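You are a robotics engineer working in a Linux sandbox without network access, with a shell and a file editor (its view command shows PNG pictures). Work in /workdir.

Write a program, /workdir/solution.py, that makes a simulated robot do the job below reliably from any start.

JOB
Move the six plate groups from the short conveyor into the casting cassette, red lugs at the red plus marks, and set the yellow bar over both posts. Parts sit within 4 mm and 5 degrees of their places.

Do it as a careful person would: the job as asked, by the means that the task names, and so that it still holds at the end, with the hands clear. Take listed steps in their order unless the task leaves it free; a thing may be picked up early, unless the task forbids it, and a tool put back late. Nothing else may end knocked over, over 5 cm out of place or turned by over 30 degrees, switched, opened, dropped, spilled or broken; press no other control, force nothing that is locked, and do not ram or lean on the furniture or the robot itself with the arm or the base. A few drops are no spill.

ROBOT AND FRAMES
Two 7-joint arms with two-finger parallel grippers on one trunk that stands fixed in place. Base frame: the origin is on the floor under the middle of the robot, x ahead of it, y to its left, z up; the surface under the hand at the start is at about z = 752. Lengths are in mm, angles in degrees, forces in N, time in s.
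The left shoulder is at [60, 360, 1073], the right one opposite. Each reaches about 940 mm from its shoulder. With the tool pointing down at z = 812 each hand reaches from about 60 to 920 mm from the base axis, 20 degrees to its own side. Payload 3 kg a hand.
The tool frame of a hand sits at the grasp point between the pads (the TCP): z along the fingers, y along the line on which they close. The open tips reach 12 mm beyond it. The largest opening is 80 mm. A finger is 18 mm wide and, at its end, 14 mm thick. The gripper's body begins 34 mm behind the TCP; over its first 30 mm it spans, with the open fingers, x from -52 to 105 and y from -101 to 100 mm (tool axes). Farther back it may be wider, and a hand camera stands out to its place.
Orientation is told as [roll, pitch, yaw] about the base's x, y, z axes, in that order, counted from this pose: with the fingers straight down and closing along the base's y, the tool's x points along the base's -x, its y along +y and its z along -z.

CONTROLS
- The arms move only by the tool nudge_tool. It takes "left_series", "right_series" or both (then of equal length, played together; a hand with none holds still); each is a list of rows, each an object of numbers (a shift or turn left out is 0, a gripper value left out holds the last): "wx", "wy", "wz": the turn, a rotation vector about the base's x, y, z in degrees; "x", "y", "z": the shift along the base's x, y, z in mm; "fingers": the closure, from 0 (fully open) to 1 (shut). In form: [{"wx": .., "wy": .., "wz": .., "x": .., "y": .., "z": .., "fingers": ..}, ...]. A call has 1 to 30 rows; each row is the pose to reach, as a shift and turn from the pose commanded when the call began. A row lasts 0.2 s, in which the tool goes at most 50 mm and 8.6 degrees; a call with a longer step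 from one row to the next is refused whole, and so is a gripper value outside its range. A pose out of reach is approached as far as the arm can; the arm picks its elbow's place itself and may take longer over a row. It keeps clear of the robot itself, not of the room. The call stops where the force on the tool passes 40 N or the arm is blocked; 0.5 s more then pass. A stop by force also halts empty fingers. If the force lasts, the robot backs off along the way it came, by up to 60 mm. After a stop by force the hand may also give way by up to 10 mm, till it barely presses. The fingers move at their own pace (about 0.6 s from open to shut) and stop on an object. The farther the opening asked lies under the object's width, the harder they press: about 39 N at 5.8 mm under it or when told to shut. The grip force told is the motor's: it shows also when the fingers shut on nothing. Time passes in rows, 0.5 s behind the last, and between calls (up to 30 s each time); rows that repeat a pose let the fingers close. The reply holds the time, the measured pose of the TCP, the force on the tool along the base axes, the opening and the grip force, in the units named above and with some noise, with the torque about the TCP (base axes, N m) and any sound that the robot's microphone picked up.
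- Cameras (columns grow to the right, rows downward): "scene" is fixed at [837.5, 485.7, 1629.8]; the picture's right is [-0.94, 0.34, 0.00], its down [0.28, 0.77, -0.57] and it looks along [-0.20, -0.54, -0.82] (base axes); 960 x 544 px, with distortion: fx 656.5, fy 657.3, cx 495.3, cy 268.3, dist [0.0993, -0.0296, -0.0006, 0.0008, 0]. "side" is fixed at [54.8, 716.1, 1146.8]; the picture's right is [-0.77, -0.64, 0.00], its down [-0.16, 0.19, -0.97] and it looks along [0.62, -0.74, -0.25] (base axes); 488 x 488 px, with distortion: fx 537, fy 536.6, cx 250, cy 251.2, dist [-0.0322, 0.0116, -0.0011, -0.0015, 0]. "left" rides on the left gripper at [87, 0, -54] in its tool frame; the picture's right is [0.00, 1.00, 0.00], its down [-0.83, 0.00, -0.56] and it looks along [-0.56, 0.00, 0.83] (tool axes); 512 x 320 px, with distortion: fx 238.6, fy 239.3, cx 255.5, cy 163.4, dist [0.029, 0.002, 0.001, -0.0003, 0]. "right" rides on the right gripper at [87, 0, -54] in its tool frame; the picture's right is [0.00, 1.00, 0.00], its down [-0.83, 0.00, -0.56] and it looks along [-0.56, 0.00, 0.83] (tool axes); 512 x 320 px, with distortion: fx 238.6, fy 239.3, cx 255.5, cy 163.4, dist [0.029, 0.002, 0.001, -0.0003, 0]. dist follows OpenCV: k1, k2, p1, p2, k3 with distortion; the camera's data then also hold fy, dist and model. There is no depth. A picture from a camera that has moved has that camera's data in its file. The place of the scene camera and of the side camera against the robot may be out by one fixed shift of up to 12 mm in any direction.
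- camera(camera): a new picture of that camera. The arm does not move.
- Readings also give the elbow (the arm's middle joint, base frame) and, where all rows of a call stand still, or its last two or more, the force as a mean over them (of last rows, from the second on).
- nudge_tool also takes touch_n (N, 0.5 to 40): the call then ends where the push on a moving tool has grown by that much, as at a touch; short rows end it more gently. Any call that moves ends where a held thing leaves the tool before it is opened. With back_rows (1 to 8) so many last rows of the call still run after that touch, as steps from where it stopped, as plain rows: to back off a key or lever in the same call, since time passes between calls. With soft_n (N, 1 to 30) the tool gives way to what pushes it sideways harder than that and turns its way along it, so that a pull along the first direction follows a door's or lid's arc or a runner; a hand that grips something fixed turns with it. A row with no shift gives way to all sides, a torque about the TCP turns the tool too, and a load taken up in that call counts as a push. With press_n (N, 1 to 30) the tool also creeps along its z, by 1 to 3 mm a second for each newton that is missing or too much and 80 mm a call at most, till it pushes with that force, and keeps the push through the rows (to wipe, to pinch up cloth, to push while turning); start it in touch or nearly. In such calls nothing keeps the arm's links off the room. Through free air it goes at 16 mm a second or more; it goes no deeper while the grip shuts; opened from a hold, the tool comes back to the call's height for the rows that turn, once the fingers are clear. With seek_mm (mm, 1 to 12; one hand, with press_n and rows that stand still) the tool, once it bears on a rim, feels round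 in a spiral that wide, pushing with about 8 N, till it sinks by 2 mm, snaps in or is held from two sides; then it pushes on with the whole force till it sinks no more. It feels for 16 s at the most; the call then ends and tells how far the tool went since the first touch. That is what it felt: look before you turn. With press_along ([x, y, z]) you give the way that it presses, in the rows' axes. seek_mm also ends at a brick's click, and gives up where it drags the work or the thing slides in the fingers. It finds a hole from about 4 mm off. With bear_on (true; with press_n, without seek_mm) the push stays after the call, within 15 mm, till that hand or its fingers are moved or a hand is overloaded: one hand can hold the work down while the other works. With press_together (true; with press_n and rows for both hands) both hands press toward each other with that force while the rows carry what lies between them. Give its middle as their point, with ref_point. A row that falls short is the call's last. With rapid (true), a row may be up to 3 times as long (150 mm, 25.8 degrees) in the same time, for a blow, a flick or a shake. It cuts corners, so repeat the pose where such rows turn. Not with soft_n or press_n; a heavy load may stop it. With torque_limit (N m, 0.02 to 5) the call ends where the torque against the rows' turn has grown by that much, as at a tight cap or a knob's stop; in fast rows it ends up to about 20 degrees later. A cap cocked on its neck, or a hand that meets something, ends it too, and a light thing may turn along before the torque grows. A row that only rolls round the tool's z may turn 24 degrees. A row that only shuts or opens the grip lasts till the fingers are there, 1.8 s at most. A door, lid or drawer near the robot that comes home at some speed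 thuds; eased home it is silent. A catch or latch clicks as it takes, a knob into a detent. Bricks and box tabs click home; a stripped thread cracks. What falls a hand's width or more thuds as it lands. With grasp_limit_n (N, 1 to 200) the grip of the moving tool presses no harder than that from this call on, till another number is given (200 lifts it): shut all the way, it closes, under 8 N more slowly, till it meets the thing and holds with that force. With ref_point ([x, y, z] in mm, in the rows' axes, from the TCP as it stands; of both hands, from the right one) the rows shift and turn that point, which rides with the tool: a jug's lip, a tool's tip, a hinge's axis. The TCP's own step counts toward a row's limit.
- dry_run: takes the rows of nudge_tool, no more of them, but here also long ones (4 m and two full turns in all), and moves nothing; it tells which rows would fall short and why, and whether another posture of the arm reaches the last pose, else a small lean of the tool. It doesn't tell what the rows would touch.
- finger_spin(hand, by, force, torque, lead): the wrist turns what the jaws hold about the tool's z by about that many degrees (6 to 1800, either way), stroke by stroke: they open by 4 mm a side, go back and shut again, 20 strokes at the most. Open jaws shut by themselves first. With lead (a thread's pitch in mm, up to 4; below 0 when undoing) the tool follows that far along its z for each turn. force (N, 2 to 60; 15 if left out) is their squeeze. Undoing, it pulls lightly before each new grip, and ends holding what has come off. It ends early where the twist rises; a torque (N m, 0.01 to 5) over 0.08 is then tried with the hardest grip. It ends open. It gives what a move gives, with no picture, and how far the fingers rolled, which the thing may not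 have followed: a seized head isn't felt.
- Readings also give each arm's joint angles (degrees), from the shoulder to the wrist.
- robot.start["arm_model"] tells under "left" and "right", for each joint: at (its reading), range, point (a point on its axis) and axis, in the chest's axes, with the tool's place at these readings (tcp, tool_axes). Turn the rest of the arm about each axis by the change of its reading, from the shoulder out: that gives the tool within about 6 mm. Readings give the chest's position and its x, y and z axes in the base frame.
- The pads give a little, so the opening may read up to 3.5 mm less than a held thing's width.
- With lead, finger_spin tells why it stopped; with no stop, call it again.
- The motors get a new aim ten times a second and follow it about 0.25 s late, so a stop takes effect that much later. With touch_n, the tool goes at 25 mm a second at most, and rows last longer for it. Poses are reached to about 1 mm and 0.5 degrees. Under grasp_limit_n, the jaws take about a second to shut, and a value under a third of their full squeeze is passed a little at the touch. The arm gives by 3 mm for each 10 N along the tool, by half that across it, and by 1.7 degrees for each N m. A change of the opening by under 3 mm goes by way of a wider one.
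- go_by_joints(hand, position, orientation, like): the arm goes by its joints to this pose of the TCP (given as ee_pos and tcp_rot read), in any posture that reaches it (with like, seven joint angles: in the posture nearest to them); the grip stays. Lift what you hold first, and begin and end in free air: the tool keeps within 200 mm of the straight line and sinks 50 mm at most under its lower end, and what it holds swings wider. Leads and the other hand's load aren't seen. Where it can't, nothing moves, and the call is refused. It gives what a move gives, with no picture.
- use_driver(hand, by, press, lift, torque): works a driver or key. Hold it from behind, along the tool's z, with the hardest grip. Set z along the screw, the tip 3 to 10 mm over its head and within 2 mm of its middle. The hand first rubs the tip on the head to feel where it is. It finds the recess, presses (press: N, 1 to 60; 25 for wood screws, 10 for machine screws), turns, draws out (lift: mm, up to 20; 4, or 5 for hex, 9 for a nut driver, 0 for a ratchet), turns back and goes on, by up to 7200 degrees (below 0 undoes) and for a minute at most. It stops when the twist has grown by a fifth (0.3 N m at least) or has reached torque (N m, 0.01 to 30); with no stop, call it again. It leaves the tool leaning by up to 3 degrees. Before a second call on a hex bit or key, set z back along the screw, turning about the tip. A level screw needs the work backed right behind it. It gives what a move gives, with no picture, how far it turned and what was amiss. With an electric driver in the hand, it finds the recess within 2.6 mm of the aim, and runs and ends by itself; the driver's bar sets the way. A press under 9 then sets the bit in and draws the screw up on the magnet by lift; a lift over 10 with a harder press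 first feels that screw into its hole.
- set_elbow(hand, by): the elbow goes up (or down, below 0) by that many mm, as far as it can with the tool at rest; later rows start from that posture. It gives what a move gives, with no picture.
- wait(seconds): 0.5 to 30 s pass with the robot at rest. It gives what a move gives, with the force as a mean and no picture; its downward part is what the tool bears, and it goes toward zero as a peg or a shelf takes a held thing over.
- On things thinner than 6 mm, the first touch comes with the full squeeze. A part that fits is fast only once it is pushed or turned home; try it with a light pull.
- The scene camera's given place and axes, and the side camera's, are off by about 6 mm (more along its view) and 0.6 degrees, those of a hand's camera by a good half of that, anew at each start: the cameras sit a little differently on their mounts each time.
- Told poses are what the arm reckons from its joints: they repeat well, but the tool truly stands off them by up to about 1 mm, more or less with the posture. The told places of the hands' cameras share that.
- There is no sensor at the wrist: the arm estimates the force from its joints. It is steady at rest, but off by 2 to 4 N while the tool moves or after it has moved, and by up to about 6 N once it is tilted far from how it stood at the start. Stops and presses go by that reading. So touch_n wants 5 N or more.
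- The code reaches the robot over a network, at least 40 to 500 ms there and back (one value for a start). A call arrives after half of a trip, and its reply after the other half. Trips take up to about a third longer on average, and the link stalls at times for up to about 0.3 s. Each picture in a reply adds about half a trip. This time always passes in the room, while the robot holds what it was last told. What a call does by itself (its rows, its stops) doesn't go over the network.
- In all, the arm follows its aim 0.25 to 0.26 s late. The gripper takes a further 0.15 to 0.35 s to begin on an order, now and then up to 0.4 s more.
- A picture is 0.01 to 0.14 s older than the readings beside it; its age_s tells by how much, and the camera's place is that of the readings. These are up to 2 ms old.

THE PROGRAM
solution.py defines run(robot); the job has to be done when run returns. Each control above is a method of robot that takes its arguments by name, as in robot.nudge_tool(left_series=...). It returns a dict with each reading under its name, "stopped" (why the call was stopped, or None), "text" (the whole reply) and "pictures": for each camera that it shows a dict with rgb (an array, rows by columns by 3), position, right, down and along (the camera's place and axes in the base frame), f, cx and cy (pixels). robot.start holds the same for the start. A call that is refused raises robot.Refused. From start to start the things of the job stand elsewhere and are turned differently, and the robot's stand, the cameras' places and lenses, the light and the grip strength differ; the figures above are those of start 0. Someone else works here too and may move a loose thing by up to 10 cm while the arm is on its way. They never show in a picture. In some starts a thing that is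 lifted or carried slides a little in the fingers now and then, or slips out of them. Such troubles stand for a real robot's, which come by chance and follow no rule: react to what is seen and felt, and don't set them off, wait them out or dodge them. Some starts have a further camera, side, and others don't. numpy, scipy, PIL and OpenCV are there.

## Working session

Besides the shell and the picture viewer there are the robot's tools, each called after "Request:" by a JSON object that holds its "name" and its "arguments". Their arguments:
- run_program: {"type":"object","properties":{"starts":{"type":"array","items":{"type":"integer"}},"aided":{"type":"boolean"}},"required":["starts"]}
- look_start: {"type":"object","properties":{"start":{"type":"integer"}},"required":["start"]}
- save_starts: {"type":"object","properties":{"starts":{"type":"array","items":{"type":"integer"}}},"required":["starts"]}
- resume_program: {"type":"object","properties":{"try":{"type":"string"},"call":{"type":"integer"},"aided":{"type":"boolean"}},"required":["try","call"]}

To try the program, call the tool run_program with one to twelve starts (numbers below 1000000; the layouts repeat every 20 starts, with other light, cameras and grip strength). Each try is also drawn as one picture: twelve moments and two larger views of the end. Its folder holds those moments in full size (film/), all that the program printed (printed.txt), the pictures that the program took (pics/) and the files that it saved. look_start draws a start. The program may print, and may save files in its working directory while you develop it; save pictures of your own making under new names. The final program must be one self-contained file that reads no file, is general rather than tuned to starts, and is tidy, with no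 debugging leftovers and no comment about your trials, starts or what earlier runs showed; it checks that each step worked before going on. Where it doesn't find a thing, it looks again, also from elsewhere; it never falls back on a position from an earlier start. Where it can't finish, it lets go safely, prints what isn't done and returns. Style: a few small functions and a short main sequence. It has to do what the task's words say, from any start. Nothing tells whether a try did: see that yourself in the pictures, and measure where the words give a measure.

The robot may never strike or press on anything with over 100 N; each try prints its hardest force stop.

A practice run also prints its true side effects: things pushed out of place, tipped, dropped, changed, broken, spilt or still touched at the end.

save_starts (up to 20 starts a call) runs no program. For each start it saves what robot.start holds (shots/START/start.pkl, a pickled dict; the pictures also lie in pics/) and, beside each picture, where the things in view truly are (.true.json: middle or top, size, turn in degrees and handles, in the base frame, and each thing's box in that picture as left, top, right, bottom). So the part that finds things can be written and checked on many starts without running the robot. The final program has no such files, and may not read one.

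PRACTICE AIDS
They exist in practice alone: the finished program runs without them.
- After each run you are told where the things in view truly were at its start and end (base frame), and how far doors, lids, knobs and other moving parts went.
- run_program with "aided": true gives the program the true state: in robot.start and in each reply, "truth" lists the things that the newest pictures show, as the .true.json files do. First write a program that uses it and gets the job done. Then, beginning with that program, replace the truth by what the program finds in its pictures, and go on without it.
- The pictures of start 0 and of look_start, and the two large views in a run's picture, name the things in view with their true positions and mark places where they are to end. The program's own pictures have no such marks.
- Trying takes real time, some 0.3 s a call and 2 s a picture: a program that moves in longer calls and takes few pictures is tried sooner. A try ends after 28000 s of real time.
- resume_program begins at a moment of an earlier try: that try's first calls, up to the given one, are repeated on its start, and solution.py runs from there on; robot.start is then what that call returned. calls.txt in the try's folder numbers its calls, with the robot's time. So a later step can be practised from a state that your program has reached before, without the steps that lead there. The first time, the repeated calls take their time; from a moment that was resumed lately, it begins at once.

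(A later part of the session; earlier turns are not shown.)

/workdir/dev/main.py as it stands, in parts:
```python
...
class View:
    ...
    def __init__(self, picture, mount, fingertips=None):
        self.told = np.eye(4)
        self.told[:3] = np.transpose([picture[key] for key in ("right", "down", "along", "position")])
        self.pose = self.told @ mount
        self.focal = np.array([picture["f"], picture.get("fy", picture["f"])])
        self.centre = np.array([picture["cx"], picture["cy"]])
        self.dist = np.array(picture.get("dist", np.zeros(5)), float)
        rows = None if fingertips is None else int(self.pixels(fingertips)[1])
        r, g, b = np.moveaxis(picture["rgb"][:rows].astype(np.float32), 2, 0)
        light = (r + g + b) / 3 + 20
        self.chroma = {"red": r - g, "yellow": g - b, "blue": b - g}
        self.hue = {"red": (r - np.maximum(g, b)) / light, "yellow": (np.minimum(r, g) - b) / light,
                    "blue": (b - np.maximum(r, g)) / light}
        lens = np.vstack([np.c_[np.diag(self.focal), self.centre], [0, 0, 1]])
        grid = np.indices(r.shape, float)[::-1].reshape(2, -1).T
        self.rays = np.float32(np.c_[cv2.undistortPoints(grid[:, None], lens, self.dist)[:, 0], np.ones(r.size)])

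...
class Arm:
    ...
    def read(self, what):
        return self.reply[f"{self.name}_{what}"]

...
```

```bash
cd /workdir && cat > dev/expo.py <<'E'
import cv2,numpy as np,glob,os
rows=[]
for d in sorted(glob.glob('shots/*'))+sorted(glob.glob('runs/020*')):
    for h in ('left','right'):
        m=cv2.imread(f'{d}/pics/000_{h}.png')
        if m is None: continue
        f=m.astype(float); g=f.mean(2)
        lap=np.median(abs(cv2.Laplacian(g,-1)))
        rows.append((f.mean(),(m.max(2)>=254).mean(),np.log(f[...,2].mean()/f[...,0].mean()),np.log(f[...,1].mean()/f[...,[0,2]].mean()),lap,d,h))
for k,n in enumerate(('mean','sat','r/b','g/rb','noise')):
    rows.sort(key=lambda r:r[k]); print(n,np.percentile([r[k] for r in rows],[0,2,10,50,90,98,100]).round(2))
    for r in rows[:5]+rows[-6:]: print('   ',np.round(r[:5],2),r[5:])
E
python dev/expo.py
```

```text
mean [ 88.59  99.57 107.5  124.51 145.28 160.11 205.42]
    [8.859e+01 0.000e+00 9.000e-02 2.000e-02 2.670e+00] ('shots/1047', 'left')
    [9.122e+01 0.000e+00 2.400e-01 3.000e-02 3.000e+00] ('shots/1090', 'left')
    [ 9.335e+01  0.000e+00  9.000e-02 -1.000e-02  5.000e+00] ('runs/020_start43', 'left')
    [ 9.82e+01  0.00e+00  7.00e-02 -3.00e-02  4.33e+00] ('shots/1030', 'left')
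    [ 9.844e+01  0.000e+00 -3.000e-02 -2.000e-02  5.330e+00] ('shots/1069', 'left')
    [1.602e+02 1.600e-01 1.600e-01 2.000e-02 2.670e+00] ('shots/1017', 'left')
    [ 1.6086e+02  1.7000e-01  8.0000e-02 -0.0000e+00  4.6700e+00] ('shots/1079', 'right')
    [ 1.6104e+02  1.1000e-01 -8.0000e-02 -1.0000e-02  5.6700e+00] ('shots/1076', 'right')
    [1.6822e+02 2.7000e-01 8.0000e-02 1.0000e-02 3.3300e+00] ('shots/1096', 'left')
    [ 2.01e+02  4.70e-01 -2.00e-02 -2.00e-02  2.33e+00] ('shots/1099', 'right')
    [ 2.0542e+02  4.8000e-01 -0.0000e+00 -1.0000e-02  5.0000e+00] ('runs/020_start49', 'right')
sat [0.   0.   0.   0.   0.07 0.15 0.48]
    [8.859e+01 0.000e+00 9.000e-02 2.000e-02 2.670e+00] ('shots/1047', 'left')
    [9.122e+01 0.000e+00 2.400e-01 3.000e-02 3.000e+00] ('shots/1090', 'left')
    [ 9.335e+01  0.000e+00  9.000e-02 -1.000e-02  5.000e+00] ('runs/020_start43', 'left')
    [ 9.82e+01  0.00e+00  7.00e-02 -3.00e-02  4.33e+00] ('shots/1030', 'left')
    [ 9.844e+01  0.000e+00 -3.000e-02 -2.000e-02  5.330e+00] ('shots/1069', 'left')
    [1.5304e+02 1.6000e-01 2.4000e-01 3.0000e-02 4.6700e+00] ('shots/1', 'right')
    [1.602e+02 1.600e-01 1.600e-01 2.000e-02 2.670e+00] ('shots/1017', 'left')
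    [ 1.6086e+02  1.7000e-01  8.0000e-02 -0.0000e+00  4.6700e+00] ('shots/1079', 'right')
    [1.6822e+02 2.7000e-01 8.0000e-02 1.0000e-02 3.3300e+00] ('shots/1096', 'left')
    [ 2.01e+02  4.70e-01 -2.00e-02 -2.00e-02  2.33e+00] ('shots/1099', 'right')
    [ 2.0542e+02  4.8000e-01 -0.0000e+00 -1.0000e-02  5.0000e+00] ('runs/020_start49', 'right')
r/b [-0.15 -0.08 -0.    0.09  0.2   0.24  0.35]
    [ 1.2898e+02  0.0000e+00 -1.5000e-01  2.0000e-02  5.0000e+00] ('shots/1092', 'right')
    [ 1.238e+02  2.000e-02 -1.400e-01  2.000e-02  5.670e+00] ('shots/1073', 'left')
    [ 1.3999e+02  3.0000e-02 -1.2000e-01  3.0000e-02  4.0000e+00] ('shots/1039', 'right')
    [ 1.3939e+02  3.0000e-02 -9.0000e-02  0.0000e+00  5.3300e+00] ('runs/020_start44', 'right')
    [ 1.4023e+02  2.0000e-02 -8.0000e-02  2.0000e-02  6.0000e+00] ('shots/1043', 'right')
    [ 1.2147e+02  1.0000e-02  2.4000e-01 -2.0000e-02  6.0000e+00] ('shots/1059', 'right')
    [1.2457e+02 2.0000e-02 2.7000e-01 0.0000e+00 7.3300e+00] ('shots/17', 'left')
    [117.81   0.     0.31  -0.     4.  ] ('shots/1012', 'left')
    [132.74   0.     0.33   0.     5.67] ('shots/4', 'left')
    [ 1.2009e+02  0.0000e+00  3.4000e-01 -1.0000e-02  3.3300e+00] ('shots/1014', 'left')
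    [137.37   0.     0.35  -0.     2.33] ('shots/1052', 'left')
g/rb [-0.04 -0.03 -0.02  0.    0.02  0.03  0.05]
    [ 1.1843e+02  0.0000e+00  2.1000e-01 -4.0000e-02  6.3300e+00] ('shots/1027', 'left')
    [ 1.1077e+02  0.0000e+00  1.4000e-01 -3.0000e-02  2.6700e+00] ('runs/020_start45', 'left')
    [ 1.1426e+02  0.0000e+00  1.4000e-01 -3.0000e-02  4.6700e+00] ('shots/1001', 'left')
    [ 1.2062e+02  0.0000e+00  7.0000e-02 -3.0000e-02  2.3300e+00] ('shots/1022', 'left')
    [ 9.82e+01  0.00e+00  7.00e-02 -3.00e-02  4.33e+00] ('shots/1030', 'left')
    [1.1396e+02 0.0000e+00 2.0000e-02 3.0000e-02 6.0000e+00] ('shots/1031', 'right')
    [1.1958e+02 0.0000e+00 1.1000e-01 3.0000e-02 6.6700e+00] ('shots/1024', 'right')
    [1.1316e+02 0.0000e+00 9.0000e-02 4.0000e-02 4.6700e+00] ('shots/1071', 'right')
    [1.1793e+02 0.0000e+00 1.2000e-01 4.0000e-02 5.0000e+00] ('shots/1070', 'right')
    [1.2635e+02 0.0000e+00 1.9000e-01 4.0000e-02 2.6700e+00] ('shots/1080', 'right')
    [1.2296e+02 1.0000e-02 1.2000e-01 5.0000e-02 2.6700e+00] ('shots/1054', 'right')
noise [2.   2.33 2.67 4.33 6.   7.   8.33]
    [1.2929e+02 1.0000e-02 5.0000e-02 3.0000e-02 2.0000e+00] ('shots/1097', 'right')
    [ 1.2769e+02  0.0000e+00 -3.0000e-02 -0.0000e+00  2.0000e+00] ('runs/020_start41', 'left')
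    [ 1.2062e+02  0.0000e+00  7.0000e-02 -3.0000e-02  2.3300e+00] ('shots/1022', 'left')
    [ 2.01e+02  4.70e-01 -2.00e-02 -2.00e-02  2.33e+00] ('shots/1099', 'right')
    [ 1.291e+02  0.000e+00 -1.000e-02  2.000e-02  2.330e+00] ('shots/13', 'right')
    [1.1586e+02 0.0000e+00 3.0000e-02 0.0000e+00 7.0000e+00] ('shots/1062', 'right')
    [1.3173e+02 1.0000e-02 1.2000e-01 1.0000e-02 7.0000e+00] ('shots/1085', 'left')
    [1.3552e+02 1.0000e-02 1.0000e-02 2.0000e-02 7.0000e+00] ('shots/1019', 'left')
    [1.2457e+02 2.0000e-02 2.7000e-01 0.0000e+00 7.3300e+00] ('shots/17', 'left')
    [1.5137e+02 1.3000e-01 9.0000e-02 1.0000e-02 7.6700e+00] ('shots/1028', 'right')
    [ 1.385e+02  0.000e+00  1.000e-02 -0.000e+00  8.330e+00] ('shots/1035', 'right')
```

```bash
cd /workdir && cut -c1-200 runs/020_start49/calls.txt | sed -n 135,205p; python - <<'E'
import cv2,numpy as np,glob
ims=[]
for i in (139,145,151,153,157,159,169,171,176,181,184,194):
    f=glob.glob(f'runs/020_start49/pics/{i:03d}_*.png')[0]
    m=cv2.imread(f); cv2.putText(m,str(i),(5,22),0,0.7,(255,0,255),2); ims.append(m)
cv2.imwrite('dbg/m.png',np.vstack([np.hstack(ims[3*r:3*r+3]) for r in range(4)]))
E
```

```text
135 449.4 s camera
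136 452.9 s nudge_tool
137 453.3 s camera
138 485.8 s nudge_tool
139 492.7 s nudge_tool
140 494.6 s nudge_tool
141 495.0 s camera
142 497.2 s nudge_tool
143 499.7 s nudge_tool
144 506.6 s nudge_tool
145 508.1 s nudge_tool
146 508.5 s camera
147 512.0 s nudge_tool
148 512.4 s camera
149 516.7 s nudge_tool
150 521.5 s nudge_tool
151 522.0 s camera
152 525.5 s nudge_tool
153 525.9 s camera
154 556.7 s nudge_tool
155 558.4 s nudge_tool
156 562.9 s nudge_tool
157 563.3 s camera
158 570.4 s nudge_tool
159 572.5 s nudge_tool
160 577.7 s nudge_tool
161 584.7 s nudge_tool
162 585.1 s camera
163 587.1 s nudge_tool
164 591.6 s nudge_tool
165 594.1 s nudge_tool
166 596.6 s nudge_tool
167 597.0 s camera
168 601.0 s nudge_tool
169 601.4 s camera
170 604.9 s nudge_tool
171 605.2 s camera
172 609.5 s nudge_tool
173 614.4 s nudge_tool
174 614.8 s camera
175 618.3 s nudge_tool
176 618.7 s camera
177 627.0 s nudge_tool
178 628.9 s nudge_tool
179 634.2 s nudge_tool
180 634.6 s camera
181 637.5 s nudge_tool
182 640.2 s nudge_tool
183 642.3 s nudge_tool
184 648.2 s nudge_tool
185 648.6 s camera
186 650.4 s nudge_tool
187 656.9 s nudge_tool
188 662.6 s nudge_tool
189 664.7 s nudge_tool
190 668.4 s nudge_tool
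191 673.7 s nudge_tool
192 674.1 s camera
193 677.6 s nudge_tool
194 678.0 s camera
195 682.1 s nudge_tool
196 686.8 s nudge_tool
197 687.2 s camera
198 690.6 s nudge_tool
199 691.0 s camera
200 698.8 s nudge_tool
201 700.7 s nudge_tool
202 706.0 s nudge_tool
203 706.4 s camera
204 709.4 s nudge_tool
205 712.0 s nudge_tool
```

View /workdir/dbg/m.png

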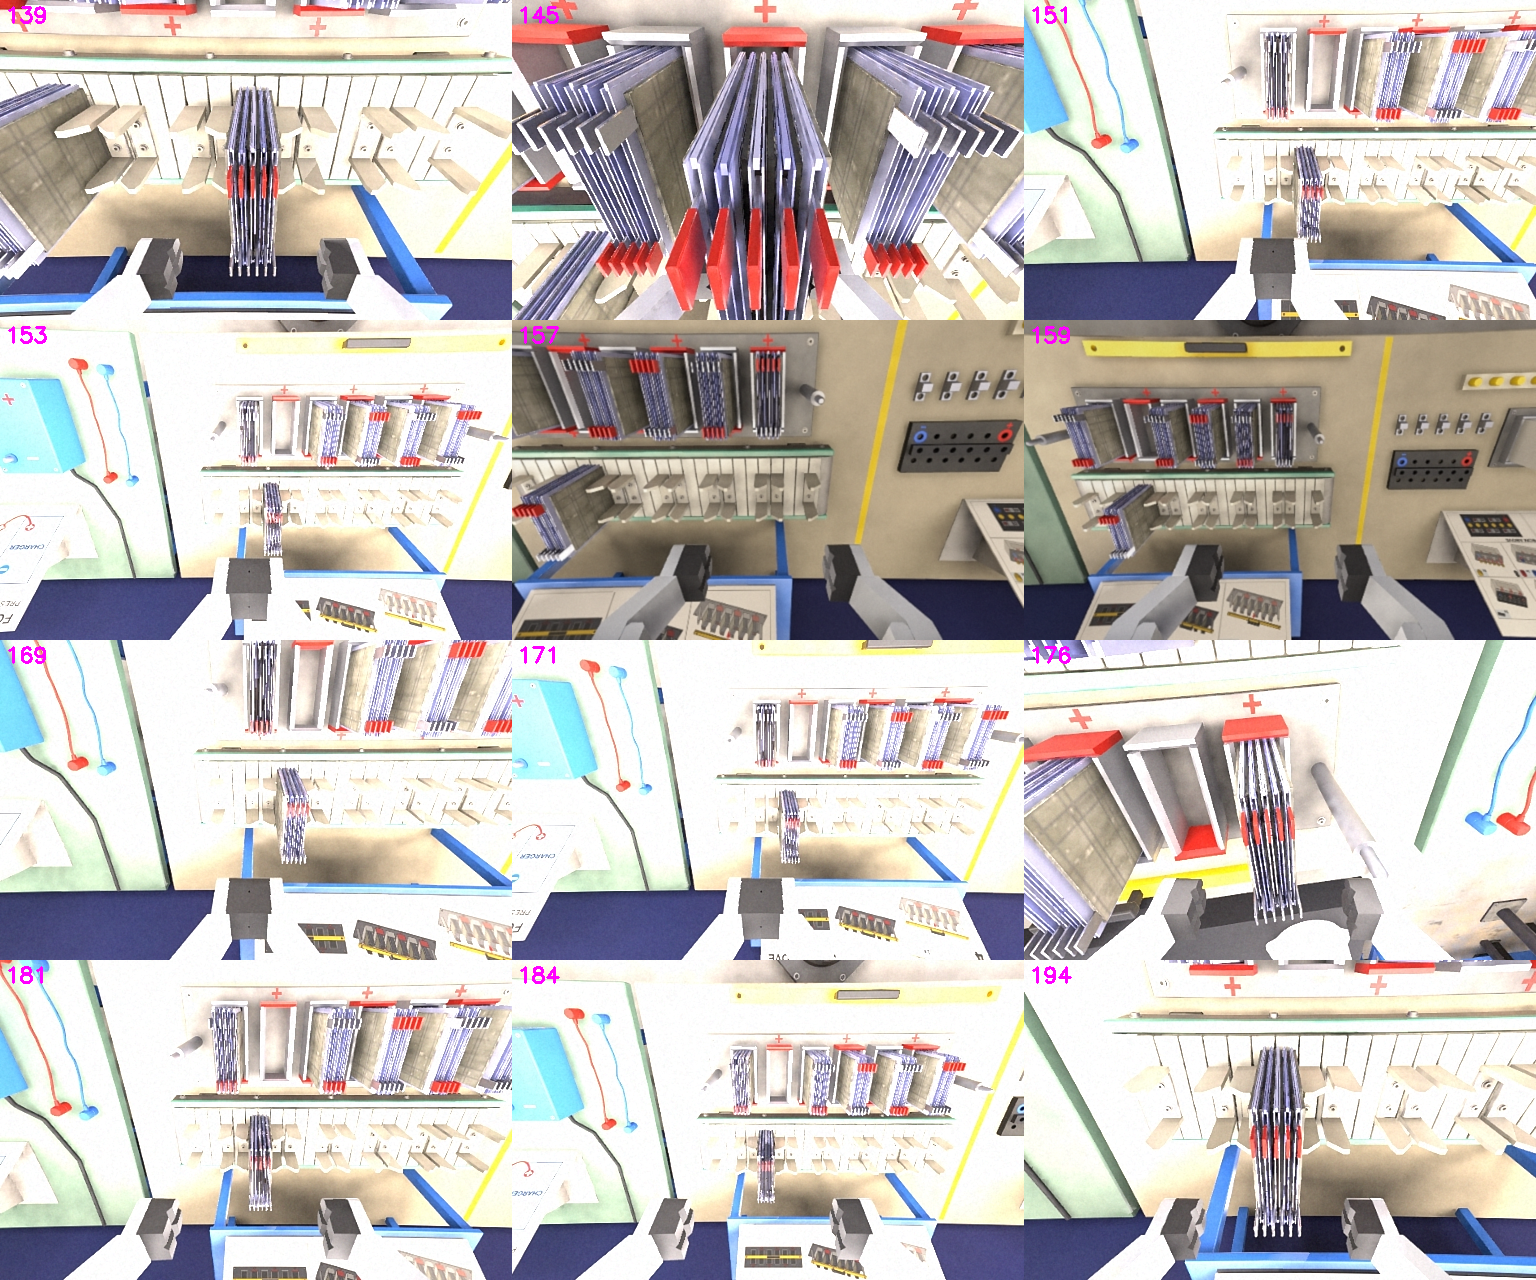

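```bash
cd /workdir && python - <<'E'
s=open('dev/main.py').read()
s=s.replace('"yellow": g - b, "blue"','"yellow": (g - b) * g / 255, "blue"')
open('dev/main.py','w').write(s)
E
grep -n '"yellow": (g' dev/main.py; cat dev/main.py dev/wrap.py > solution.py; cat dev/tr.sh
```

```text
110:        self.chroma = {"red": r - g, "yellow": (g - b) * g / 255, "blue": b - g}
#!/bin/bash
# usage: tr.sh RUN pattern before after
sed 's/load_groups\///; s/move_group\///; s/stopped in row \([0-9]*\) ([a-z]* hand): the force on the tool changed.*/TOUCH \1/; s/stopped in row \([0-9]*\) ([a-z]* hand): the held thing left.*/LEFTTOOL \1/' runs/$1/trace.txt | grep -B${3:-0} -A${4:-0} -E "$2" | cut -c1-190
```

Request:
{"name": "run_program", "arguments": {"starts": [49,1099,1096,1047,1092,1052], "aided": true}}

```text
start 49: the program ran to its end; ended at 779 s after 256 calls; force stops 1, the hardest at 40 N; side effects: cas bar on the floor; picture: runs/026_start49/film.png
truly, at the start (base frame, mm): red-tipped plate group middle [665.0, 150.0, 873.0], turned 0.0 degrees; red-tipped plate group middle [668.0, 50.0, 873.0], turned 3.0 degrees; red-tipped plate group middle [665.0, -50.0, 873.0], turned 0.0 degrees; red-tipped plate group middle [665.0, -150.0, 873.0], turned 0.0 degrees; red-tipped plate group middle [665.0, -250.0, 873.0], turned 0.0 degrees; red-tipped plate group middle [665.0, -350.0, 873.0], turned 0.0 degrees; hold-down bar middle [345.0, -39.0, 766.0], turned -89.0 degrees; leaflet middle [876.0, -100.0, 1073.0], turned -90.0 degrees
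truly, at the end (base frame, mm): red-tipped plate group middle [476.0, 101.0, 827.0], turned 0.0 degrees; red-tipped plate group middle [476.0, 20.0, 827.0], turned 180.0 degrees; red-tipped plate group middle [475.0, -60.0, 827.0], turned 0.0 degrees; red-tipped plate group middle [475.0, -140.0, 827.0], turned -180.0 degrees; red-tipped plate group middle [476.0, -221.0, 827.0], turned 0.0 degrees; red-tipped plate group middle [474.0, -301.0, 827.0], turned 180.0 degrees; hold-down bar middle [518.0, -144.0, 14.0], turned -125.0 degrees; push-in vent plug middle [380.0, 533.0, 758.0], turned -90.0 degrees; blue connector middle [355.0, -620.0, 756.0], turned 0.0 degrees; cell link middle [475.0, 495.0, 751.0], turned 0.0 degrees; cell link middle [475.0, 545.0, 751.0], turned 0.0 degrees; cell link middle [475.0, 445.0, 751.0], turned 0.0 degrees; cell link middle [475.0, 595.0, 751.0], turned 0.0 degrees
Looking again: the bar is no longer in the hand
Looking again: the bar is no longer in the hand
Looking again: the right hand was stopped: stopped in row 14 (right hand): the held thing left the tool; the commanded pose is now the measured one
Looking again: the bar is not to be seen
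Looking again: the bar is not to be seen
Looking again: the bar is not to be seen
Looking again: the bar is not to be seen
Looking again: the bar is not to be seen
Not done: the groups were loaded, but the bar is not seen over them on both posts.
cpu 73 pictures 72

start 1099: the program ran to its end; ended at 623 s after 236 calls; force stops 0; side effects: none; picture: runs/026_start1099/film.png
truly, at the start (base frame, mm): red-tipped plate group middle [665.0, 200.0, 873.0], turned 0.0 degrees; red-tipped plate group middle [665.0, 100.0, 873.0], turned 0.0 degrees; red-tipped plate group middle [665.0, 0.0, 873.0], turned 0.0 degrees; red-tipped plate group middle [665.0, -100.0, 873.0], turned 0.0 degrees; red-tipped plate group middle [665.0, -200.0, 873.0], turned 0.0 degrees; red-tipped plate group middle [665.0, -300.0, 873.0], turned 0.0 degrees; hold-down bar middle [338.0, -23.0, 766.0], turned -91.0 degrees; cell link middle [475.0, 445.0, 751.0], turned 0.0 degrees; cell link middle [475.0, 495.0, 751.0], turned 0.0 degrees; leaflet middle [870.0, -47.0, 1073.0], turned -90.0 degrees; motorcycle battery cover middle [595.0, 545.0, 753.0], turned -90.0 degrees; cell link middle [475.0, 545.0, 751.0], turned 0.0 degrees
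truly, at the end (base frame, mm): red-tipped plate group middle [475.0, 149.0, 827.0], turned 0.0 degrees; red-tipped plate group middle [475.0, 69.0, 827.0], turned 180.0 degrees; red-tipped plate group middle [475.0, -10.0, 827.0], turned 0.0 degrees; red-tipped plate group middle [474.0, -90.0, 827.0], turned 180.0 degrees; red-tipped plate group middle [475.0, -170.0, 827.0], turned 0.0 degrees; red-tipped plate group middle [475.0, -251.0, 827.0], turned 180.0 degrees; hold-down bar middle [352.0, -22.0, 752.0], turned -89.0 degrees; push-in vent plug middle [380.0, 583.0, 758.0], turned -90.0 degrees; blue connector middle [355.0, -570.0, 756.0], turned 0.0 degrees; cell link middle [475.0, 495.0, 751.0], turned 0.0 degrees; cell link middle [475.0, 545.0, 751.0], turned 0.0 degrees; red connector middle [345.0, -625.0, 756.0], turned 0.0 degrees; cell link middle [475.0, 445.0, 751.0], turned 0.0 degrees; blue lead middle [490.0, -572.0, 749.0]; cell link middle [475.0, 595.0, 751.0], turned 0.0 degrees
Looking again: the right hand was stopped: stopped in row 11 (right hand): the held thing left the tool; the commanded pose is now the measured one
Looking again: the bar is not to be seen
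Looking again: the bar is not to be seen
Looking again: the bar is not to be seen
Looking again: the bar is not to be seen
Looking again: the bar is not to be seen
Looking again: the bar is not to be seen
Looking again: the bar is not to be seen
Not done: the groups were loaded, but the bar is not seen over them on both posts.
cpu 73 pictures 69

start 1096: the program ran to its end; ended at 523 s after 164 calls; force stops 0; side effects: none; picture: runs/026_start1096/film.png
truly, at the start (base frame, mm): red-tipped plate group middle [765.0, 250.0, 873.0], turned 0.0 degrees; red-tipped plate group middle [765.0, 150.0, 873.0], turned 0.0 degrees; red-tipped plate group middle [765.0, 50.0, 873.0], turned 0.0 degrees; red-tipped plate group middle [765.0, -50.0, 873.0], turned 0.0 degrees; red-tipped plate group middle [765.0, -150.0, 873.0], turned 0.0 degrees; red-tipped plate group middle [765.0, -250.0, 873.0], turned 0.0 degrees; hold-down bar middle [435.0, 44.0, 766.0], turned -93.0 degrees; leaflet middle [974.0, -11.0, 1073.0], turned -92.0 degrees
truly, at the end (base frame, mm): red-tipped plate group middle [575.0, 201.0, 827.0], turned 0.0 degrees; red-tipped plate group middle [576.0, 121.0, 827.0], turned 180.0 degrees; red-tipped plate group middle [574.0, 41.0, 827.0], turned 0.0 degrees; red-tipped plate group middle [575.0, -41.0, 827.0], turned -180.0 degrees; red-tipped plate group middle [573.0, -121.0, 827.0], turned 0.0 degrees; red-tipped plate group middle [574.0, -201.0, 827.0], turned 180.0 degrees; hold-down bar middle [575.0, -1.0, 914.0], turned -90.0 degrees; blue connector middle [455.0, -520.0, 756.0], turned 0.0 degrees; red connector middle [445.0, -575.0, 756.0], turned 0.0 degrees; push-in vent plug middle [480.0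, 632.0, 758.0], turned -90.0 degrees
Done: six groups sit in the cassette and the bar lies over both posts.
cpu 54 pictures 44

start 1047: the program ran to its end; ended at 466 s after 164 calls; force stops 0; side effects: none; picture: runs/026_start1047/film.png
truly, at the start (base frame, mm): red-tipped plate group middle [665.0, 200.0, 873.0], turned 0.0 degrees; red-tipped plate group middle [665.0, 100.0, 873.0], turned 0.0 degrees; red-tipped plate group middle [665.0, 0.0, 873.0], turned 0.0 degrees; red-tipped plate group middle [665.0, -100.0, 873.0], turned 0.0 degrees; red-tipped plate group middle [665.0, -200.0, 873.0], turned 0.0 degrees; red-tipped plate group middle [665.0, -300.0, 873.0], turned 0.0 degrees; hold-down bar middle [325.0, -136.0, 766.0], turned -91.0 degrees; cell link middle [475.0, 445.0, 751.0], turned 0.0 degrees; cell link middle [475.0, 495.0, 751.0], turned 0.0 degrees; motorcycle battery cover middle [595.0, 545.0, 753.0], turned -90.0 degrees; leaflet middle [876.0, -50.0, 1073.0], turned -90.0 degrees; cell link middle [475.0, 545.0, 751.0], turned 0.0 degrees
truly, at the end (base frame, mm): red-tipped plate group middle [474.0, 150.0, 827.0], turned 0.0 degrees; red-tipped plate group middle [476.0, 70.0, 827.0], turned 180.0 degrees; red-tipped plate group middle [474.0, -9.0, 827.0], turned 0.0 degrees; red-tipped plate group middle [476.0, -90.0, 827.0], turned 180.0 degrees; red-tipped plate group middle [475.0, -170.0, 827.0], turned 0.0 degrees; red-tipped plate group middle [476.0, -251.0, 827.0], turned 180.0 degrees; hold-down bar middle [475.0, -49.0, 914.0], turned -90.0 degrees; push-in vent plug middle [380.0, 583.0, 758.0], turned -90.0 degrees; blue connector middle [355.0, -570.0, 756.0], turned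 0.0 degrees; cell link middle [475.0, 495.0, 751.0], turned 0.0 degrees; cell link middle [475.0, 545.0, 751.0], turned 0.0 degrees; red connector middle [345.0, -625.0, 756.0], turned 0.0 degrees; cell link middle [475.0, 445.0, 751.0], turned 0.0 degrees; blue lead middle [490.0, -572.0, 749.0]; cell link middle [475.0, 595.0, 751.0], turned 0.0 degrees
Done: six groups sit in the cassette and the bar lies over both posts.
cpu 54 pictures 44

start 1092: the program ran to its end; ended at 498 s after 166 calls; force stops 0; side effects: none; picture: runs/026_start1092/film.png
truly, at the start (base frame, mm): red-tipped plate group middle [765.0, 100.0, 873.0], turned 0.0 degrees; red-tipped plate group middle [765.0, 0.0, 873.0], turned 0.0 degrees; red-tipped plate group middle [768.0, -92.0, 873.0], turned -87.0 degrees; red-tipped plate group middle [765.0, -200.0, 873.0], turned 0.0 degrees; red-tipped plate group middle [765.0, -300.0, 873.0], turned 0.0 degrees; red-tipped plate group middle [767.0, -412.0, 873.0], turned -88.0 degrees; hold-down bar middle [442.0, -184.0, 766.0], turned -91.0 degrees; push-in vent plug middle [480.0, 482.0, 758.0], turned -90.0 degrees; cell link middle [575.0, 545.0, 751.0], turned 0.0 degrees; motorcycle battery case middle [615.0, 720.0, 797.0], turned -90.0 degrees; cell link middle [575.0, 495.0, 751.0], turned 0.0 degrees; cell link middle [575.0, 445.0, 751.0], turned 0.0 degrees; leaflet middle [976.0, -151.0, 1073.0], turned -89.0 degrees
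truly, at the end (base frame, mm): red-tipped plate group middle [575.0, 49.0, 827.0], turned 0.0 degrees; red-tipped plate group middle [575.0, -30.0, 827.0], turned -180.0 degrees; red-tipped plate group middle [574.0, -110.0, 827.0], turned 0.0 degrees; red-tipped plate group middle [574.0, -190.0, 827.0], turned -180.0 degrees; red-tipped plate group middle [575.0, -269.0, 827.0], turned 0.0 degrees; red-tipped plate group middle [575.0, -349.0, 827.0], turned 180.0 degrees; hold-down bar middle [574.0, -151.0, 914.0], turned -90.0 degrees; push-in vent plug middle [480.0, 482.0, 758.0], turned -90.0 degrees
Done: six groups sit in the cassette and the bar lies over both posts.
cpu 49 pictures 44

start 1052: the program ran to its end; ended at 481 s after 166 calls; force stops 0; side effects: none; picture: runs/026_start1052/film.png
truly, at the start (base frame, mm): red-tipped plate group middle [765.0, 100.0, 873.0], turned 0.0 degrees; red-tipped plate group middle [765.0, 0.0, 873.0], turned 0.0 degrees; red-tipped plate group middle [768.0, -92.0, 873.0], turned -87.0 degrees; red-tipped plate group middle [765.0, -200.0, 873.0], turned 0.0 degrees; red-tipped plate group middle [765.0, -300.0, 873.0], turned 0.0 degrees; red-tipped plate group middle [767.0, -412.0, 873.0], turned -88.0 degrees; hold-down bar middle [442.0, -184.0, 766.0], turned -91.0 degrees; push-in vent plug middle [480.0, 483.0, 758.0], turned -90.0 degrees; cell link middle [575.0, 545.0, 751.0], turned 0.0 degrees; motorcycle battery case middle [615.0, 720.0, 797.0], turned -90.0 degrees; cell link middle [575.0, 495.0, 751.0], turned 0.0 degrees; cell link middle [575.0, 445.0, 751.0], turned 0.0 degrees
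truly, at the end (base frame, mm): red-tipped plate group middle [576.0, 51.0, 827.0], turned 0.0 degrees; red-tipped plate group middle [575.0, -29.0, 827.0], turned -180.0 degrees; red-tipped plate group middle [574.0, -109.0, 827.0], turned 0.0 degrees; red-tipped plate group middle [576.0, -189.0, 827.0], turned 180.0 degrees; red-tipped plate group middle [574.0, -269.0, 827.0], turned 0.0 degrees; red-tipped plate group middle [576.0, -349.0, 827.0], turned -180.0 degrees; hold-down bar middle [575.0, -150.0, 914.0], turned -90.0 degrees; push-in vent plug middle [480.0, 483.0, 758.0], turned -90.0 degrees
Done: six groups sit in the cassette and the bar lies over both posts.
cpu 51 pictures 44
```

```bash
cd /workdir && cp dev/main.py solution.py; grep -n "set_bar" runs/026_start49/trace.txt | head -1; sed -n '/set_bar\/grip_bar/,$p' runs/026_start49/trace.txt | grep -v "truth ('red" | sed 's/stopped in row \([0-9]*\) ([a-z]* hand): the force on the tool changed.*/TOUCH \1/; s/stopped in row \([0-9]*\) ([a-z]* hand): the held thing left.*/LEFTTOOL \1/' | cut -c1-200 | head -130
```

```text
281:   fit set_bar/lies_on_posts/fit yellow 0.17 centre [477.3, -95.6, 918.3] [5.1, 1.1, 89.0] moved [4.0, 0.6, 4.4, 5.1, 1.1, -0.8]
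460.1 #141 set_bar/grip_bar left n19 [399.9, 520.0, 1180.9] [-0.2, -0.1, -0.1] F [-0.3, -2.3, -0.9] gap 52.1 0.1  
462.2 #142 set_bar/grip_bar right n4 [399.4, -519.9, 1180.1] [-0.2, 0.2, 0.1] F [-0.3, -0.5, -0.6] gap 44.0 0.0  
467.5 #143 set_bar/grip_bar right n22 [307.0, -39.0, 913.5] [0.2, 0.0, 89.4] F [-1.2, -0.5, 1.6] gap 44.0 0.0  
467.5 #144 picture 38 set_bar/grip_bar/confirm_bar
   fit set_bar/grip_bar/confirm_bar/fit yellow 0.91 centre [306.2, -38.8, 766.0] [0.0, 0.0, 89.5] moved [0.3, 0.8, 0.0, 0.0, 0.0, -0.1]
470.7 #145 set_bar/grip_bar right n8 [306.1, -38.9, 813.9] [-0.1, -0.1, 89.7] F [-1.4, -1.6, 0.4] gap 44.0 0.1  
473.4 #146 set_bar/grip_bar right n9 [306.4, -39.2, 783.9] [-0.1, -0.1, 89.7] F [-0.7, -0.9, 2.3] gap 44.0 0.1  
475.5 #147 set_bar/grip_bar right n4 [306.5, -39.2, 784.2] [-0.1, -0.1, 89.7] F [-0.3, -1.4, 2.5] gap 17.9 45.0  
481.4 #148 set_bar right n25 [475.8, -100.0, 972.3] [0.0, -0.1, 89.5] F [-1.3, -1.3, -3.6] gap 17.9 45.2  
      truth ('hold', (476.0, -101.0, 954.0), -90.0, 0)
481.4 #149 picture 39 set_bar/thread_bar
      truth ('hold', (476.0, -101.0, 954.0), -91.0, 0)
   fit set_bar/thread_bar/fit yellow 0.58 centre [473.9, -92.6, 946.8] [-0.0, -0.1, 89.5] moved [7.3, 2.0, -7.6, 0.0, 0.0, 0.0]
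483.6 #150  right n3 [475.7, -100.0, 972.2] [0.0, -0.1, 89.4] F [-1.7, -1.5, -3.4] gap 17.9 45.3  
490.0 #151  right n28 [306.4, -38.6, 886.8] [-0.2, 0.3, 89.8] F [-0.7, -2.2, -3.1] gap 17.9 45.5  
      truth ('hold', (306.0, -40.0, 868.0), -90.0, 0)
495.6 #152  right n25 [306.6, -38.5, 784.2] [-0.1, 0.1, 89.8] F [-1.3, -0.7, -2.8] gap 17.9 45.2 TOUCH 23
      truth ('hold', (307.0, -39.0, 766.0), -90.0, 0)
497.7 #153  right n4 [306.6, -38.6, 784.3] [-0.1, 0.2, 89.8] F [-1.4, -0.6, 0.6] gap 33.9 0.0  
501.4 #154  right n14 [306.2, -39.1, 1052.2] [-0.1, 0.1, 89.8] F [-1.2, -1.0, -0.6] gap 33.9 0.0  
506.7 #155 set_bar right n22 [544.8, -310.2, 1172.0] [0.0, 8.3, -0.1] F [-1.3, -1.3, 0.6] gap 33.9 0.0  
506.7 #156 picture 40 set_bar
510.6 #157 set_bar right n12 [475.5, -300.0, 1281.4] [0.1, 9.6, -0.1] F [-1.9, -0.6, -0.7] gap 33.9 0.0  
510.6 #158 picture 41 set_bar
515.1 #159 set_bar right n15 [399.6, -520.1, 1180.4] [-0.2, 0.1, -0.3] F [-1.2, -0.8, 1.0] gap 33.9 0.1  
519.8 #160 set_bar left n19 [546.8, 109.6, 1172.2] [-0.2, 8.0, 0.0] F [0.1, -3.1, -1.2] gap 52.1 0.0  
519.8 #161 picture 42 set_bar
523.7 #162 set_bar left n12 [475.7, 99.9, 1282.0] [0.1, 10.1, -0.3] F [-1.0, -1.5, 0.0] gap 52.1 0.1  
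523.7 #163 picture 43 set_bar
   fit set_bar/lies_on_posts/fit yellow 0.18 centre [476.8, -103.6, 909.4] [-0.1, -12.5, 90.7] moved [2.1, -1.1, -4.0, -0.1, -12.5, 0.9]
   fit set_bar/find_bar/fit yellow 0.90 centre [307.7, -38.1, 768.8] [-0.1, -0.3, 89.6] moved [70.1, 7.8, 2.8, -0.1, -0.3, -0.4]
   fit set_bar/find_bar/fit yellow 0.87 centre [309.4, -34.5, 780.2] [-0.1, -1.5, 89.4] moved [2.2, 10.1, -60.9, -0.1, -1.5, -0.6]
   fit set_bar/find_bar/fit yellow 0.70 centre [320.2, -27.0, 859.0] [1.5, 2.6, 89.9] moved [-24.2, 12.1, -63.1, 1.5, 2.6, -0.1]
   fit set_bar/find_bar/fit yellow 0.89 centre [307.3, -38.5, 766.0] [0.0, 0.0, 89.6] moved [-0.5, 0.4, 0.0, 0.0, 0.0, 0.0]
531.6 #164 set_bar/grip_bar left n19 [400.3, 520.1, 1179.9] [-0.1, 0.1, -0.2] F [-1.4, -1.4, -0.4] gap 52.1 0.1  
533.7 #165 set_bar/grip_bar right n4 [399.5, -520.2, 1180.5] [-0.1, 0.1, -0.3] F [-1.5, -1.2, -0.1] gap 44.0 0.0  
539.0 #166 set_bar/grip_bar right n22 [307.0, -38.2, 913.9] [-0.1, 0.0, 89.7] F [-0.3, 0.1, 1.3] gap 44.0 0.2  
539.0 #167 picture 44 set_bar/grip_bar/confirm_bar
   fit set_bar/grip_bar/confirm_bar/fit yellow 0.91 centre [306.6, -38.3, 766.0] [0.0, 0.0, 89.5] moved [0.2, 0.7, 0.0, 0.0, 0.0, -0.1]
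542.2 #168 set_bar/grip_bar right n8 [306.7, -38.5, 814.2] [-0.1, 0.0, 89.8] F [-0.6, -0.7, 2.0] gap 44.0 0.2  
545.1 #169 set_bar/grip_bar right n10 [307.5, -37.9, 784.0] [0.3, 0.1, 89.2] F [-1.3, -1.8, 0.8] gap 44.0 0.2  
547.1 #170 set_bar/grip_bar right n4 [306.6, -38.5, 784.0] [0.2, 0.1, 89.5] F [-0.3, -1.6, -0.4] gap 17.9 45.0  
553.0 #171 set_bar right n25 [475.6, -99.8, 971.6] [0.0, 0.0, 89.4] F [-0.8, -0.8, -2.9] gap 17.9 45.1  
553.0 #172 picture 45 set_bar/thread_bar
      truth ('hold', (475.0, -101.0, 954.0), -91.0, 0)
   fit set_bar/thread_bar/fit yellow 0.68 centre [474.4, -97.1, 950.7] [0.0, 0.0, 89.4] moved [2.7, 1.3, -2.9, 0.0, 0.0, -0.0]
555.4 #173 set_bar/thread_bar right n4 [476.1, -102.7, 972.9] [0.0, 0.0, 89.8] F [-0.7, -0.1, -4.5] gap 17.9 45.1  
      truth ('hold', (476.0, -104.0, 955.0), -90.0, 0)
557.6 #174 set_bar/thread_bar right n12 [476.1, -102.8, 957.8] [0.0, 0.1, 89.9] F [-1.7, -1.3, -1.5] gap 17.9 45.1 TOUCH 6
      truth ('hold', (476.0, -104.0, 940.0), -90.0, 0)
559.5 #175 set_bar/thread_bar right n5 [475.8, -102.2, 973.0] [0.0, 0.0, 89.9] F [-0.6, -0.5, -5.9] gap 17.9 45.5  
559.5 #176 picture 46 set_bar/thread_bar
   fit set_bar/thread_bar/fit yellow 0.58 centre [474.3, -96.2, 949.5] [0.0, 0.0, 89.9] moved [5.9, 1.5, -5.5, 0.0, 0.0, -0.0]
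561.7 #177  right n3 [475.8, -102.2, 972.9] [0.0, 0.0, 89.9] F [-1.1, -0.4, -5.4] gap 17.9 45.0  
568.2 #178  right n28 [306.2, -38.4, 886.4] [0.2, 0.1, 89.8] F [-1.1, -0.1, -4.1] gap 17.9 45.1  
573.7 #179  right n25 [305.9, -38.0, 784.4] [0.2, 0.1, 89.7] F [-0.3, -1.5, -4.1] gap 17.9 44.7 stopped in row 24 (right hand): the force on the tool passed its limit at 40 N (the readings are fro 
575.8 #180  right n4 [305.9, -38.0, 784.2] [0.3, 0.1, 89.7] F [0.0, -0.5, 1.0] gap 33.9 0.0  
      truth ('hold', (306.0, -39.0, 766.0), -90.0, 0)
579.5 #181  right n14 [306.1, -38.4, 1051.5] [0.3, 0.0, 89.8] F [-1.4, -1.0, -0.3] gap 33.9 0.1  
584.8 #182 set_bar right n22 [490.3, -260.5, 1172.6] [0.1, 8.2, -0.3] F [-1.6, 0.0, 0.8] gap 33.9 0.1  
584.8 #183 picture 47 set_bar
588.6 #184 set_bar right n12 [420.1, -249.6, 1282.7] [-0.2, 9.6, -0.4] F [-0.7, -1.5, -0.6] gap 33.9 0.1  
588.6 #185 picture 48 set_bar
593.3 #186 set_bar right n16 [400.2, -520.1, 1179.3] [-0.1, 0.2, 0.0] F [-1.1, 0.5, 0.8] gap 33.9 0.1  
598.2 #187 set_bar left n20 [490.8, 59.8, 1171.8] [0.2, 8.0, -0.1] F [-1.4, -2.0, -0.7] gap 52.1 0.0  
598.2 #188 picture 49 set_bar
602.1 #189 set_bar left n12 [421.2, 50.4, 1282.4] [0.0, 9.9, -0.3] F [-1.2, -2.2, -0.8] gap 52.1 0.0  
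602.1 #190 picture 50 set_bar
   fit set_bar/lies_on_posts/fit yellow 0.20 centre [477.1, -91.5, 922.9] [-9.1, 5.0, 88.7] moved [6.2, -5.5, 9.2, -9.1, 5.0, -1.1]
   fit set_bar/find_bar/fit yellow 0.83 centre [306.6, -38.4, 767.3] [0.3, 0.1, 89.6] moved [1.6, 1.1, 1.3, 0.3, 0.1, -0.4]
   fit set_bar/find_bar/fit yellow 0.83 centre [306.6, -38.4, 767.3] [0.3, 0.1, 89.6] moved [-6.5, 5.1, -73.8, 0.3, 0.1, -0.4]
   fit set_bar/find_bar/fit yellow 0.67 centre [309.7, -27.6, 811.5] [0.1, 5.6, 89.9] moved [-2.1, 6.0, -110.4, 0.1, 5.6, -0.1]
   fit set_bar/find_bar/fit yellow 0.83 centre [306.5, -38.6, 766.0] [0.0, 0.0, 89.6] moved [-0.1, 0.0, 0.0, 0.0, 0.0, -0.0]
609.8 #191 set_bar/grip_bar left n20 [399.9, 519.9, 1180.3] [-0.2, 0.2, -0.1] F [-1.5, -0.6, -1.2] gap 52.1 0.0  
611.9 #192 set_bar/grip_bar right n4 [400.2, -520.2, 1179.3] [0.0, 0.2, -0.1] F [0.0, -0.4, -0.8] gap 44.0 0.1  
617.2 #193 set_bar/grip_bar right n22 [305.9, -38.2, 914.6] [0.1, -0.2, 90.0] F [-0.1, -1.5, 0.9] gap 44.0 0.0  
617.2 #194 picture 51 set_bar/grip_bar/confirm_bar
   fit set_bar/grip_bar/confirm_bar/fit yellow 0.91 centre [305.6, -38.2, 766.0] [0.0, 0.0, 89.4] moved [0.4, 0.9, 0.0, 0.0, 0.0, -0.1]
620.6 #195 set_bar/grip_bar right n9 [306.1, -38.9, 813.4] [0.0, 0.4, 89.4] F [-0.8, 0.3, 1.3] gap 44.0 0.0  
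623.3 #196 set_bar/grip_bar right n9 [305.7, -37.9, 784.2] [0.1, 0.0, 89.4] F [-0.4, -0.1, 1.7] gap 44.0 0.0  
625.5 #197 set_bar/grip_bar right n4 [305.7, -37.9, 784.2] [-0.1, -0.1, 89.5] F [-0.4, -0.6, 1.8] gap 17.9 44.9  
      truth ('hold', (305.0, -39.0, 766.0), -90.0, 0)
629.1 #198 set_bar right n25 [339.9, -37.9, 926.0] [-0.2, -0.1, 89.4] F [0.2, -1.0, 0.7] gap 0.0 33.6 LEFTTOOL 14
      truth ('hold', (518.0, -144.0, 14.0), -125.0, 91)
630.5 #199  right n3 [339.7, -37.8, 925.8] [-0.2, -0.1, 89.4] F [0.4, -0.8, 0.3] gap 0.0 33.1  
      truth ('hold', (518.0, -144.0, 14.0), -125.0, 90)
633.2 #200  right n9 [339.9, -38.6, 1052.0] [-0.2, -0.1, 89.5] F [-1.0, -0.2, 0.2] gap 0.0 33.2  
638.5 #201 set_bar right n22 [535.3, -270.5, 1172.2] [-0.1, 7.8, 0.0] F [-1.5, -0.5, 0.3] gap 0.0 33.4  
638.5 #202 picture 52 set_bar
642.4 #203 set_bar right n12 [464.9, -259.0, 1282.0] [0.0, 9.9, -0.6] F [-1.5, -1.4, -1.3] gap 0.0 33.8  
642.4 #204 picture 53 set_bar
647.1 #205 set_bar right n16 [400.0, -520.5, 1180.0] [0.3, 0.2, 0.2] F [-0.7, 0.3, 0.2] gap 0.0 33.6  
652.0 #206 set_bar left n20 [536.8, 69.9, 1171.7] [-0.1, 8.1, -0.4] F [1.0, -1.9, -0.5] gap 52.1 0.0  
652.0 #207 picture 54 set_bar
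655.9 #208 set_bar left n12 [466.0, 60.5, 1282.0] [-0.1, 9.7, 0.0] F [0.0, -2.2, -0.9] gap 52.1 0.2  
655.9 #209 picture 55 set_bar
   fit set_bar/lies_on_posts/fit yellow 0.22 centre [472.9, -101.7, 946.8] [-5.2, -2.3, 90.4] moved [-0.6, 0.4, 32.8, -5.2, -2.3, 0.7]
   fit set_bar/find_bar/fit yellow 0.37 centre [773.7, -149.7, 789.3] [0.8, 6.4, 82.6] moved [-44.5, 10.6, 23.4, 0.8, 6.4, -7.4]
   fit set_bar/find_bar/fit yellow 0.34 centre [777.4, -51.6, 857.3] [-0.3, 4.3, 93.4] moved [46.4, 6.0, 16.3, -0.3, 4.3, 3.4]
   fit set_bar/find_bar/fit yellow 0.35 centre [702.6, -169.4, 960.3] [-2.3, 5.3, 92.9] moved [-27.8, 19.8, 38.4, -2.3, 5.3, 2.9]
661.5 #210  left n3 [466.0, 60.5, 1282.0] [-0.1, 9.7, 0.0] F [-0.3, -2.5, -0.6] gap 52.1 0.1  
663.2 #211  left n4 [466.0, 60.5, 1282.0] [-0.1, 9.7, 0.0] F [-0.1, -2.2, -0.8] gap 52.1 0.1  
666.5 #212 set_bar left n12 [511.6, 98.9, 1172.3] [0.2, 8.2, -0.1] F [-0.2, -2.5, 1.5] gap 52.1 0.1  
666.5 #213 picture 56 set_bar
670.4 #214 set_bar left n12 [441.2, 90.7, 1281.9] [0.0, 9.9, -0.6] F [0.0, -2.3, -1.6] gap 52.1 0.0  
670.4 #215 picture 57 set_bar
675.7 #216 set_bar left n19 [400.1, 519.9, 1179.8] [0.1, 0.1, 0.4] F [0.1, -3.6, 1.0] gap 52.1 0.0  
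679.5 #217 set_bar right n15 [509.7, -299.6, 1172.2] [-0.2, 7.8, 0.0] F [-1.7, -1.7, -0.6] gap 0.0 33.3  
679.5 #218 picture 58 set_bar
683.4 #219 set_bar right n12 [439.5, -290.3, 1281.6] [-0.2, 9.8, -0.3] F [-1.7, -1.4, -0.5] gap 0.0 33.6  
683.4 #220 picture 59 set_bar
   fit set_bar/lies_on_posts/fit yellow 0.16 centre [473.2, -100.7, 914.3] [-0.4, -0.9, 90.2] moved [-0.3, 2.2, 0.2, -0.4, -0.9, 0.4]
   fit set_bar/find_bar/fit yellow 0.40 centre [744.3, -153.5, 834.5] [-2.5, 2.9, 86.6] moved [-46.9, 38.2, 68.5, -2.5, 2.9, -3.4]
   fit set_bar/find_bar/fit yellow 0.36 centre [711.8, -162.2, 883.3] [-5.1, -5.3, 91.7] moved [-55.7, 49.6, 42.4, -5.1, -5.3, 1.7]
   fit set_bar/find_bar/fit yellow 0.22 centre [664.5, -57.9, 950.6] [18.7, -2.6, 91.4] moved [36.2, 34.2, 30.0, 18.7, -2.6, -0.6]
689.1 #221  right n3 [439.5, -290.3, 1281.5] [-0.2, 9.8, -0.3] F [-2.2, -1.6, -0.9] gap 0.0 33.3  
690.8 #222  right n4 [439.5, -290.3, 1281.5] [-0.2, 9.8, -0.3] F [-1.8, -1.6, -0.7] gap 0.0 33.7  
694.3 #223 set_bar right n13 [545.1, -310.7, 1172.2] [0.3, 8.3, -0.2] F [-1.0, -0.7, -0.7] gap 0.0 33.1  
694.3 #224 picture 60 set_bar
698.2 #225 set_bar right n12 [474.4, -299.6, 1282.3] [-0.1, 10.0, -0.2] F [-0.7, -0.8, -0.4] gap 0.0 33.4  
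698.2 #226 picture 61 set_bar
702.7 #227 set_bar right n15 [400.5, -519.9, 1180.1] [0.0, 0.1, -0.1] F [-1.5, -0.3, 0.2] gap 0.0 33.0  
707.4 #228 set_bar left n19 [546.2, 109.6, 1172.3] [-0.1, 8.2, -0.3] F [-0.2, 0.5, -1.2] gap 52.1 0.0  
707.4 #229 picture 62 set_bar
711.3 #230 set_bar left n12 [476.1, 100.4, 1282.3] [-0.1, 9.6, -0.2] F [1.6, -1.8, -0.8] gap 52.1 0.1  
711.3 #231 picture 63 set_bar
   fit set_bar/lies_on_posts/fit yellow 0.19 centre [478.2, -105.2, 910.8] [-2.2, -14.2, 91.2] moved [1.3, -3.4, -2.4, -2.2, -14.2, 1.5]
   fit set_bar/find_bar/fit yellow 0.40 centre [778.9, -147.8, 776.1] [3.2, 4.8, 84.5] moved [-41.8, 6.3, 10.2, 3.2, 4.8, -5.5]
   fit set_bar/find_bar/fit yellow 0.37 centre [782.2, -150.2, 832.7] [-4.7, 4.2, 91.4] moved [-44.0, -0.7, -8.2, -4.7, 4.2, 1.4]
   fit set_bar/find_bar/fit yellow 0.31 centre [696.0, -160.0, 972.0] [4.0, 3.4, 92.1] moved [-1.6, 37.4, 50.1, 4.0, 3.4, 2.1]
```

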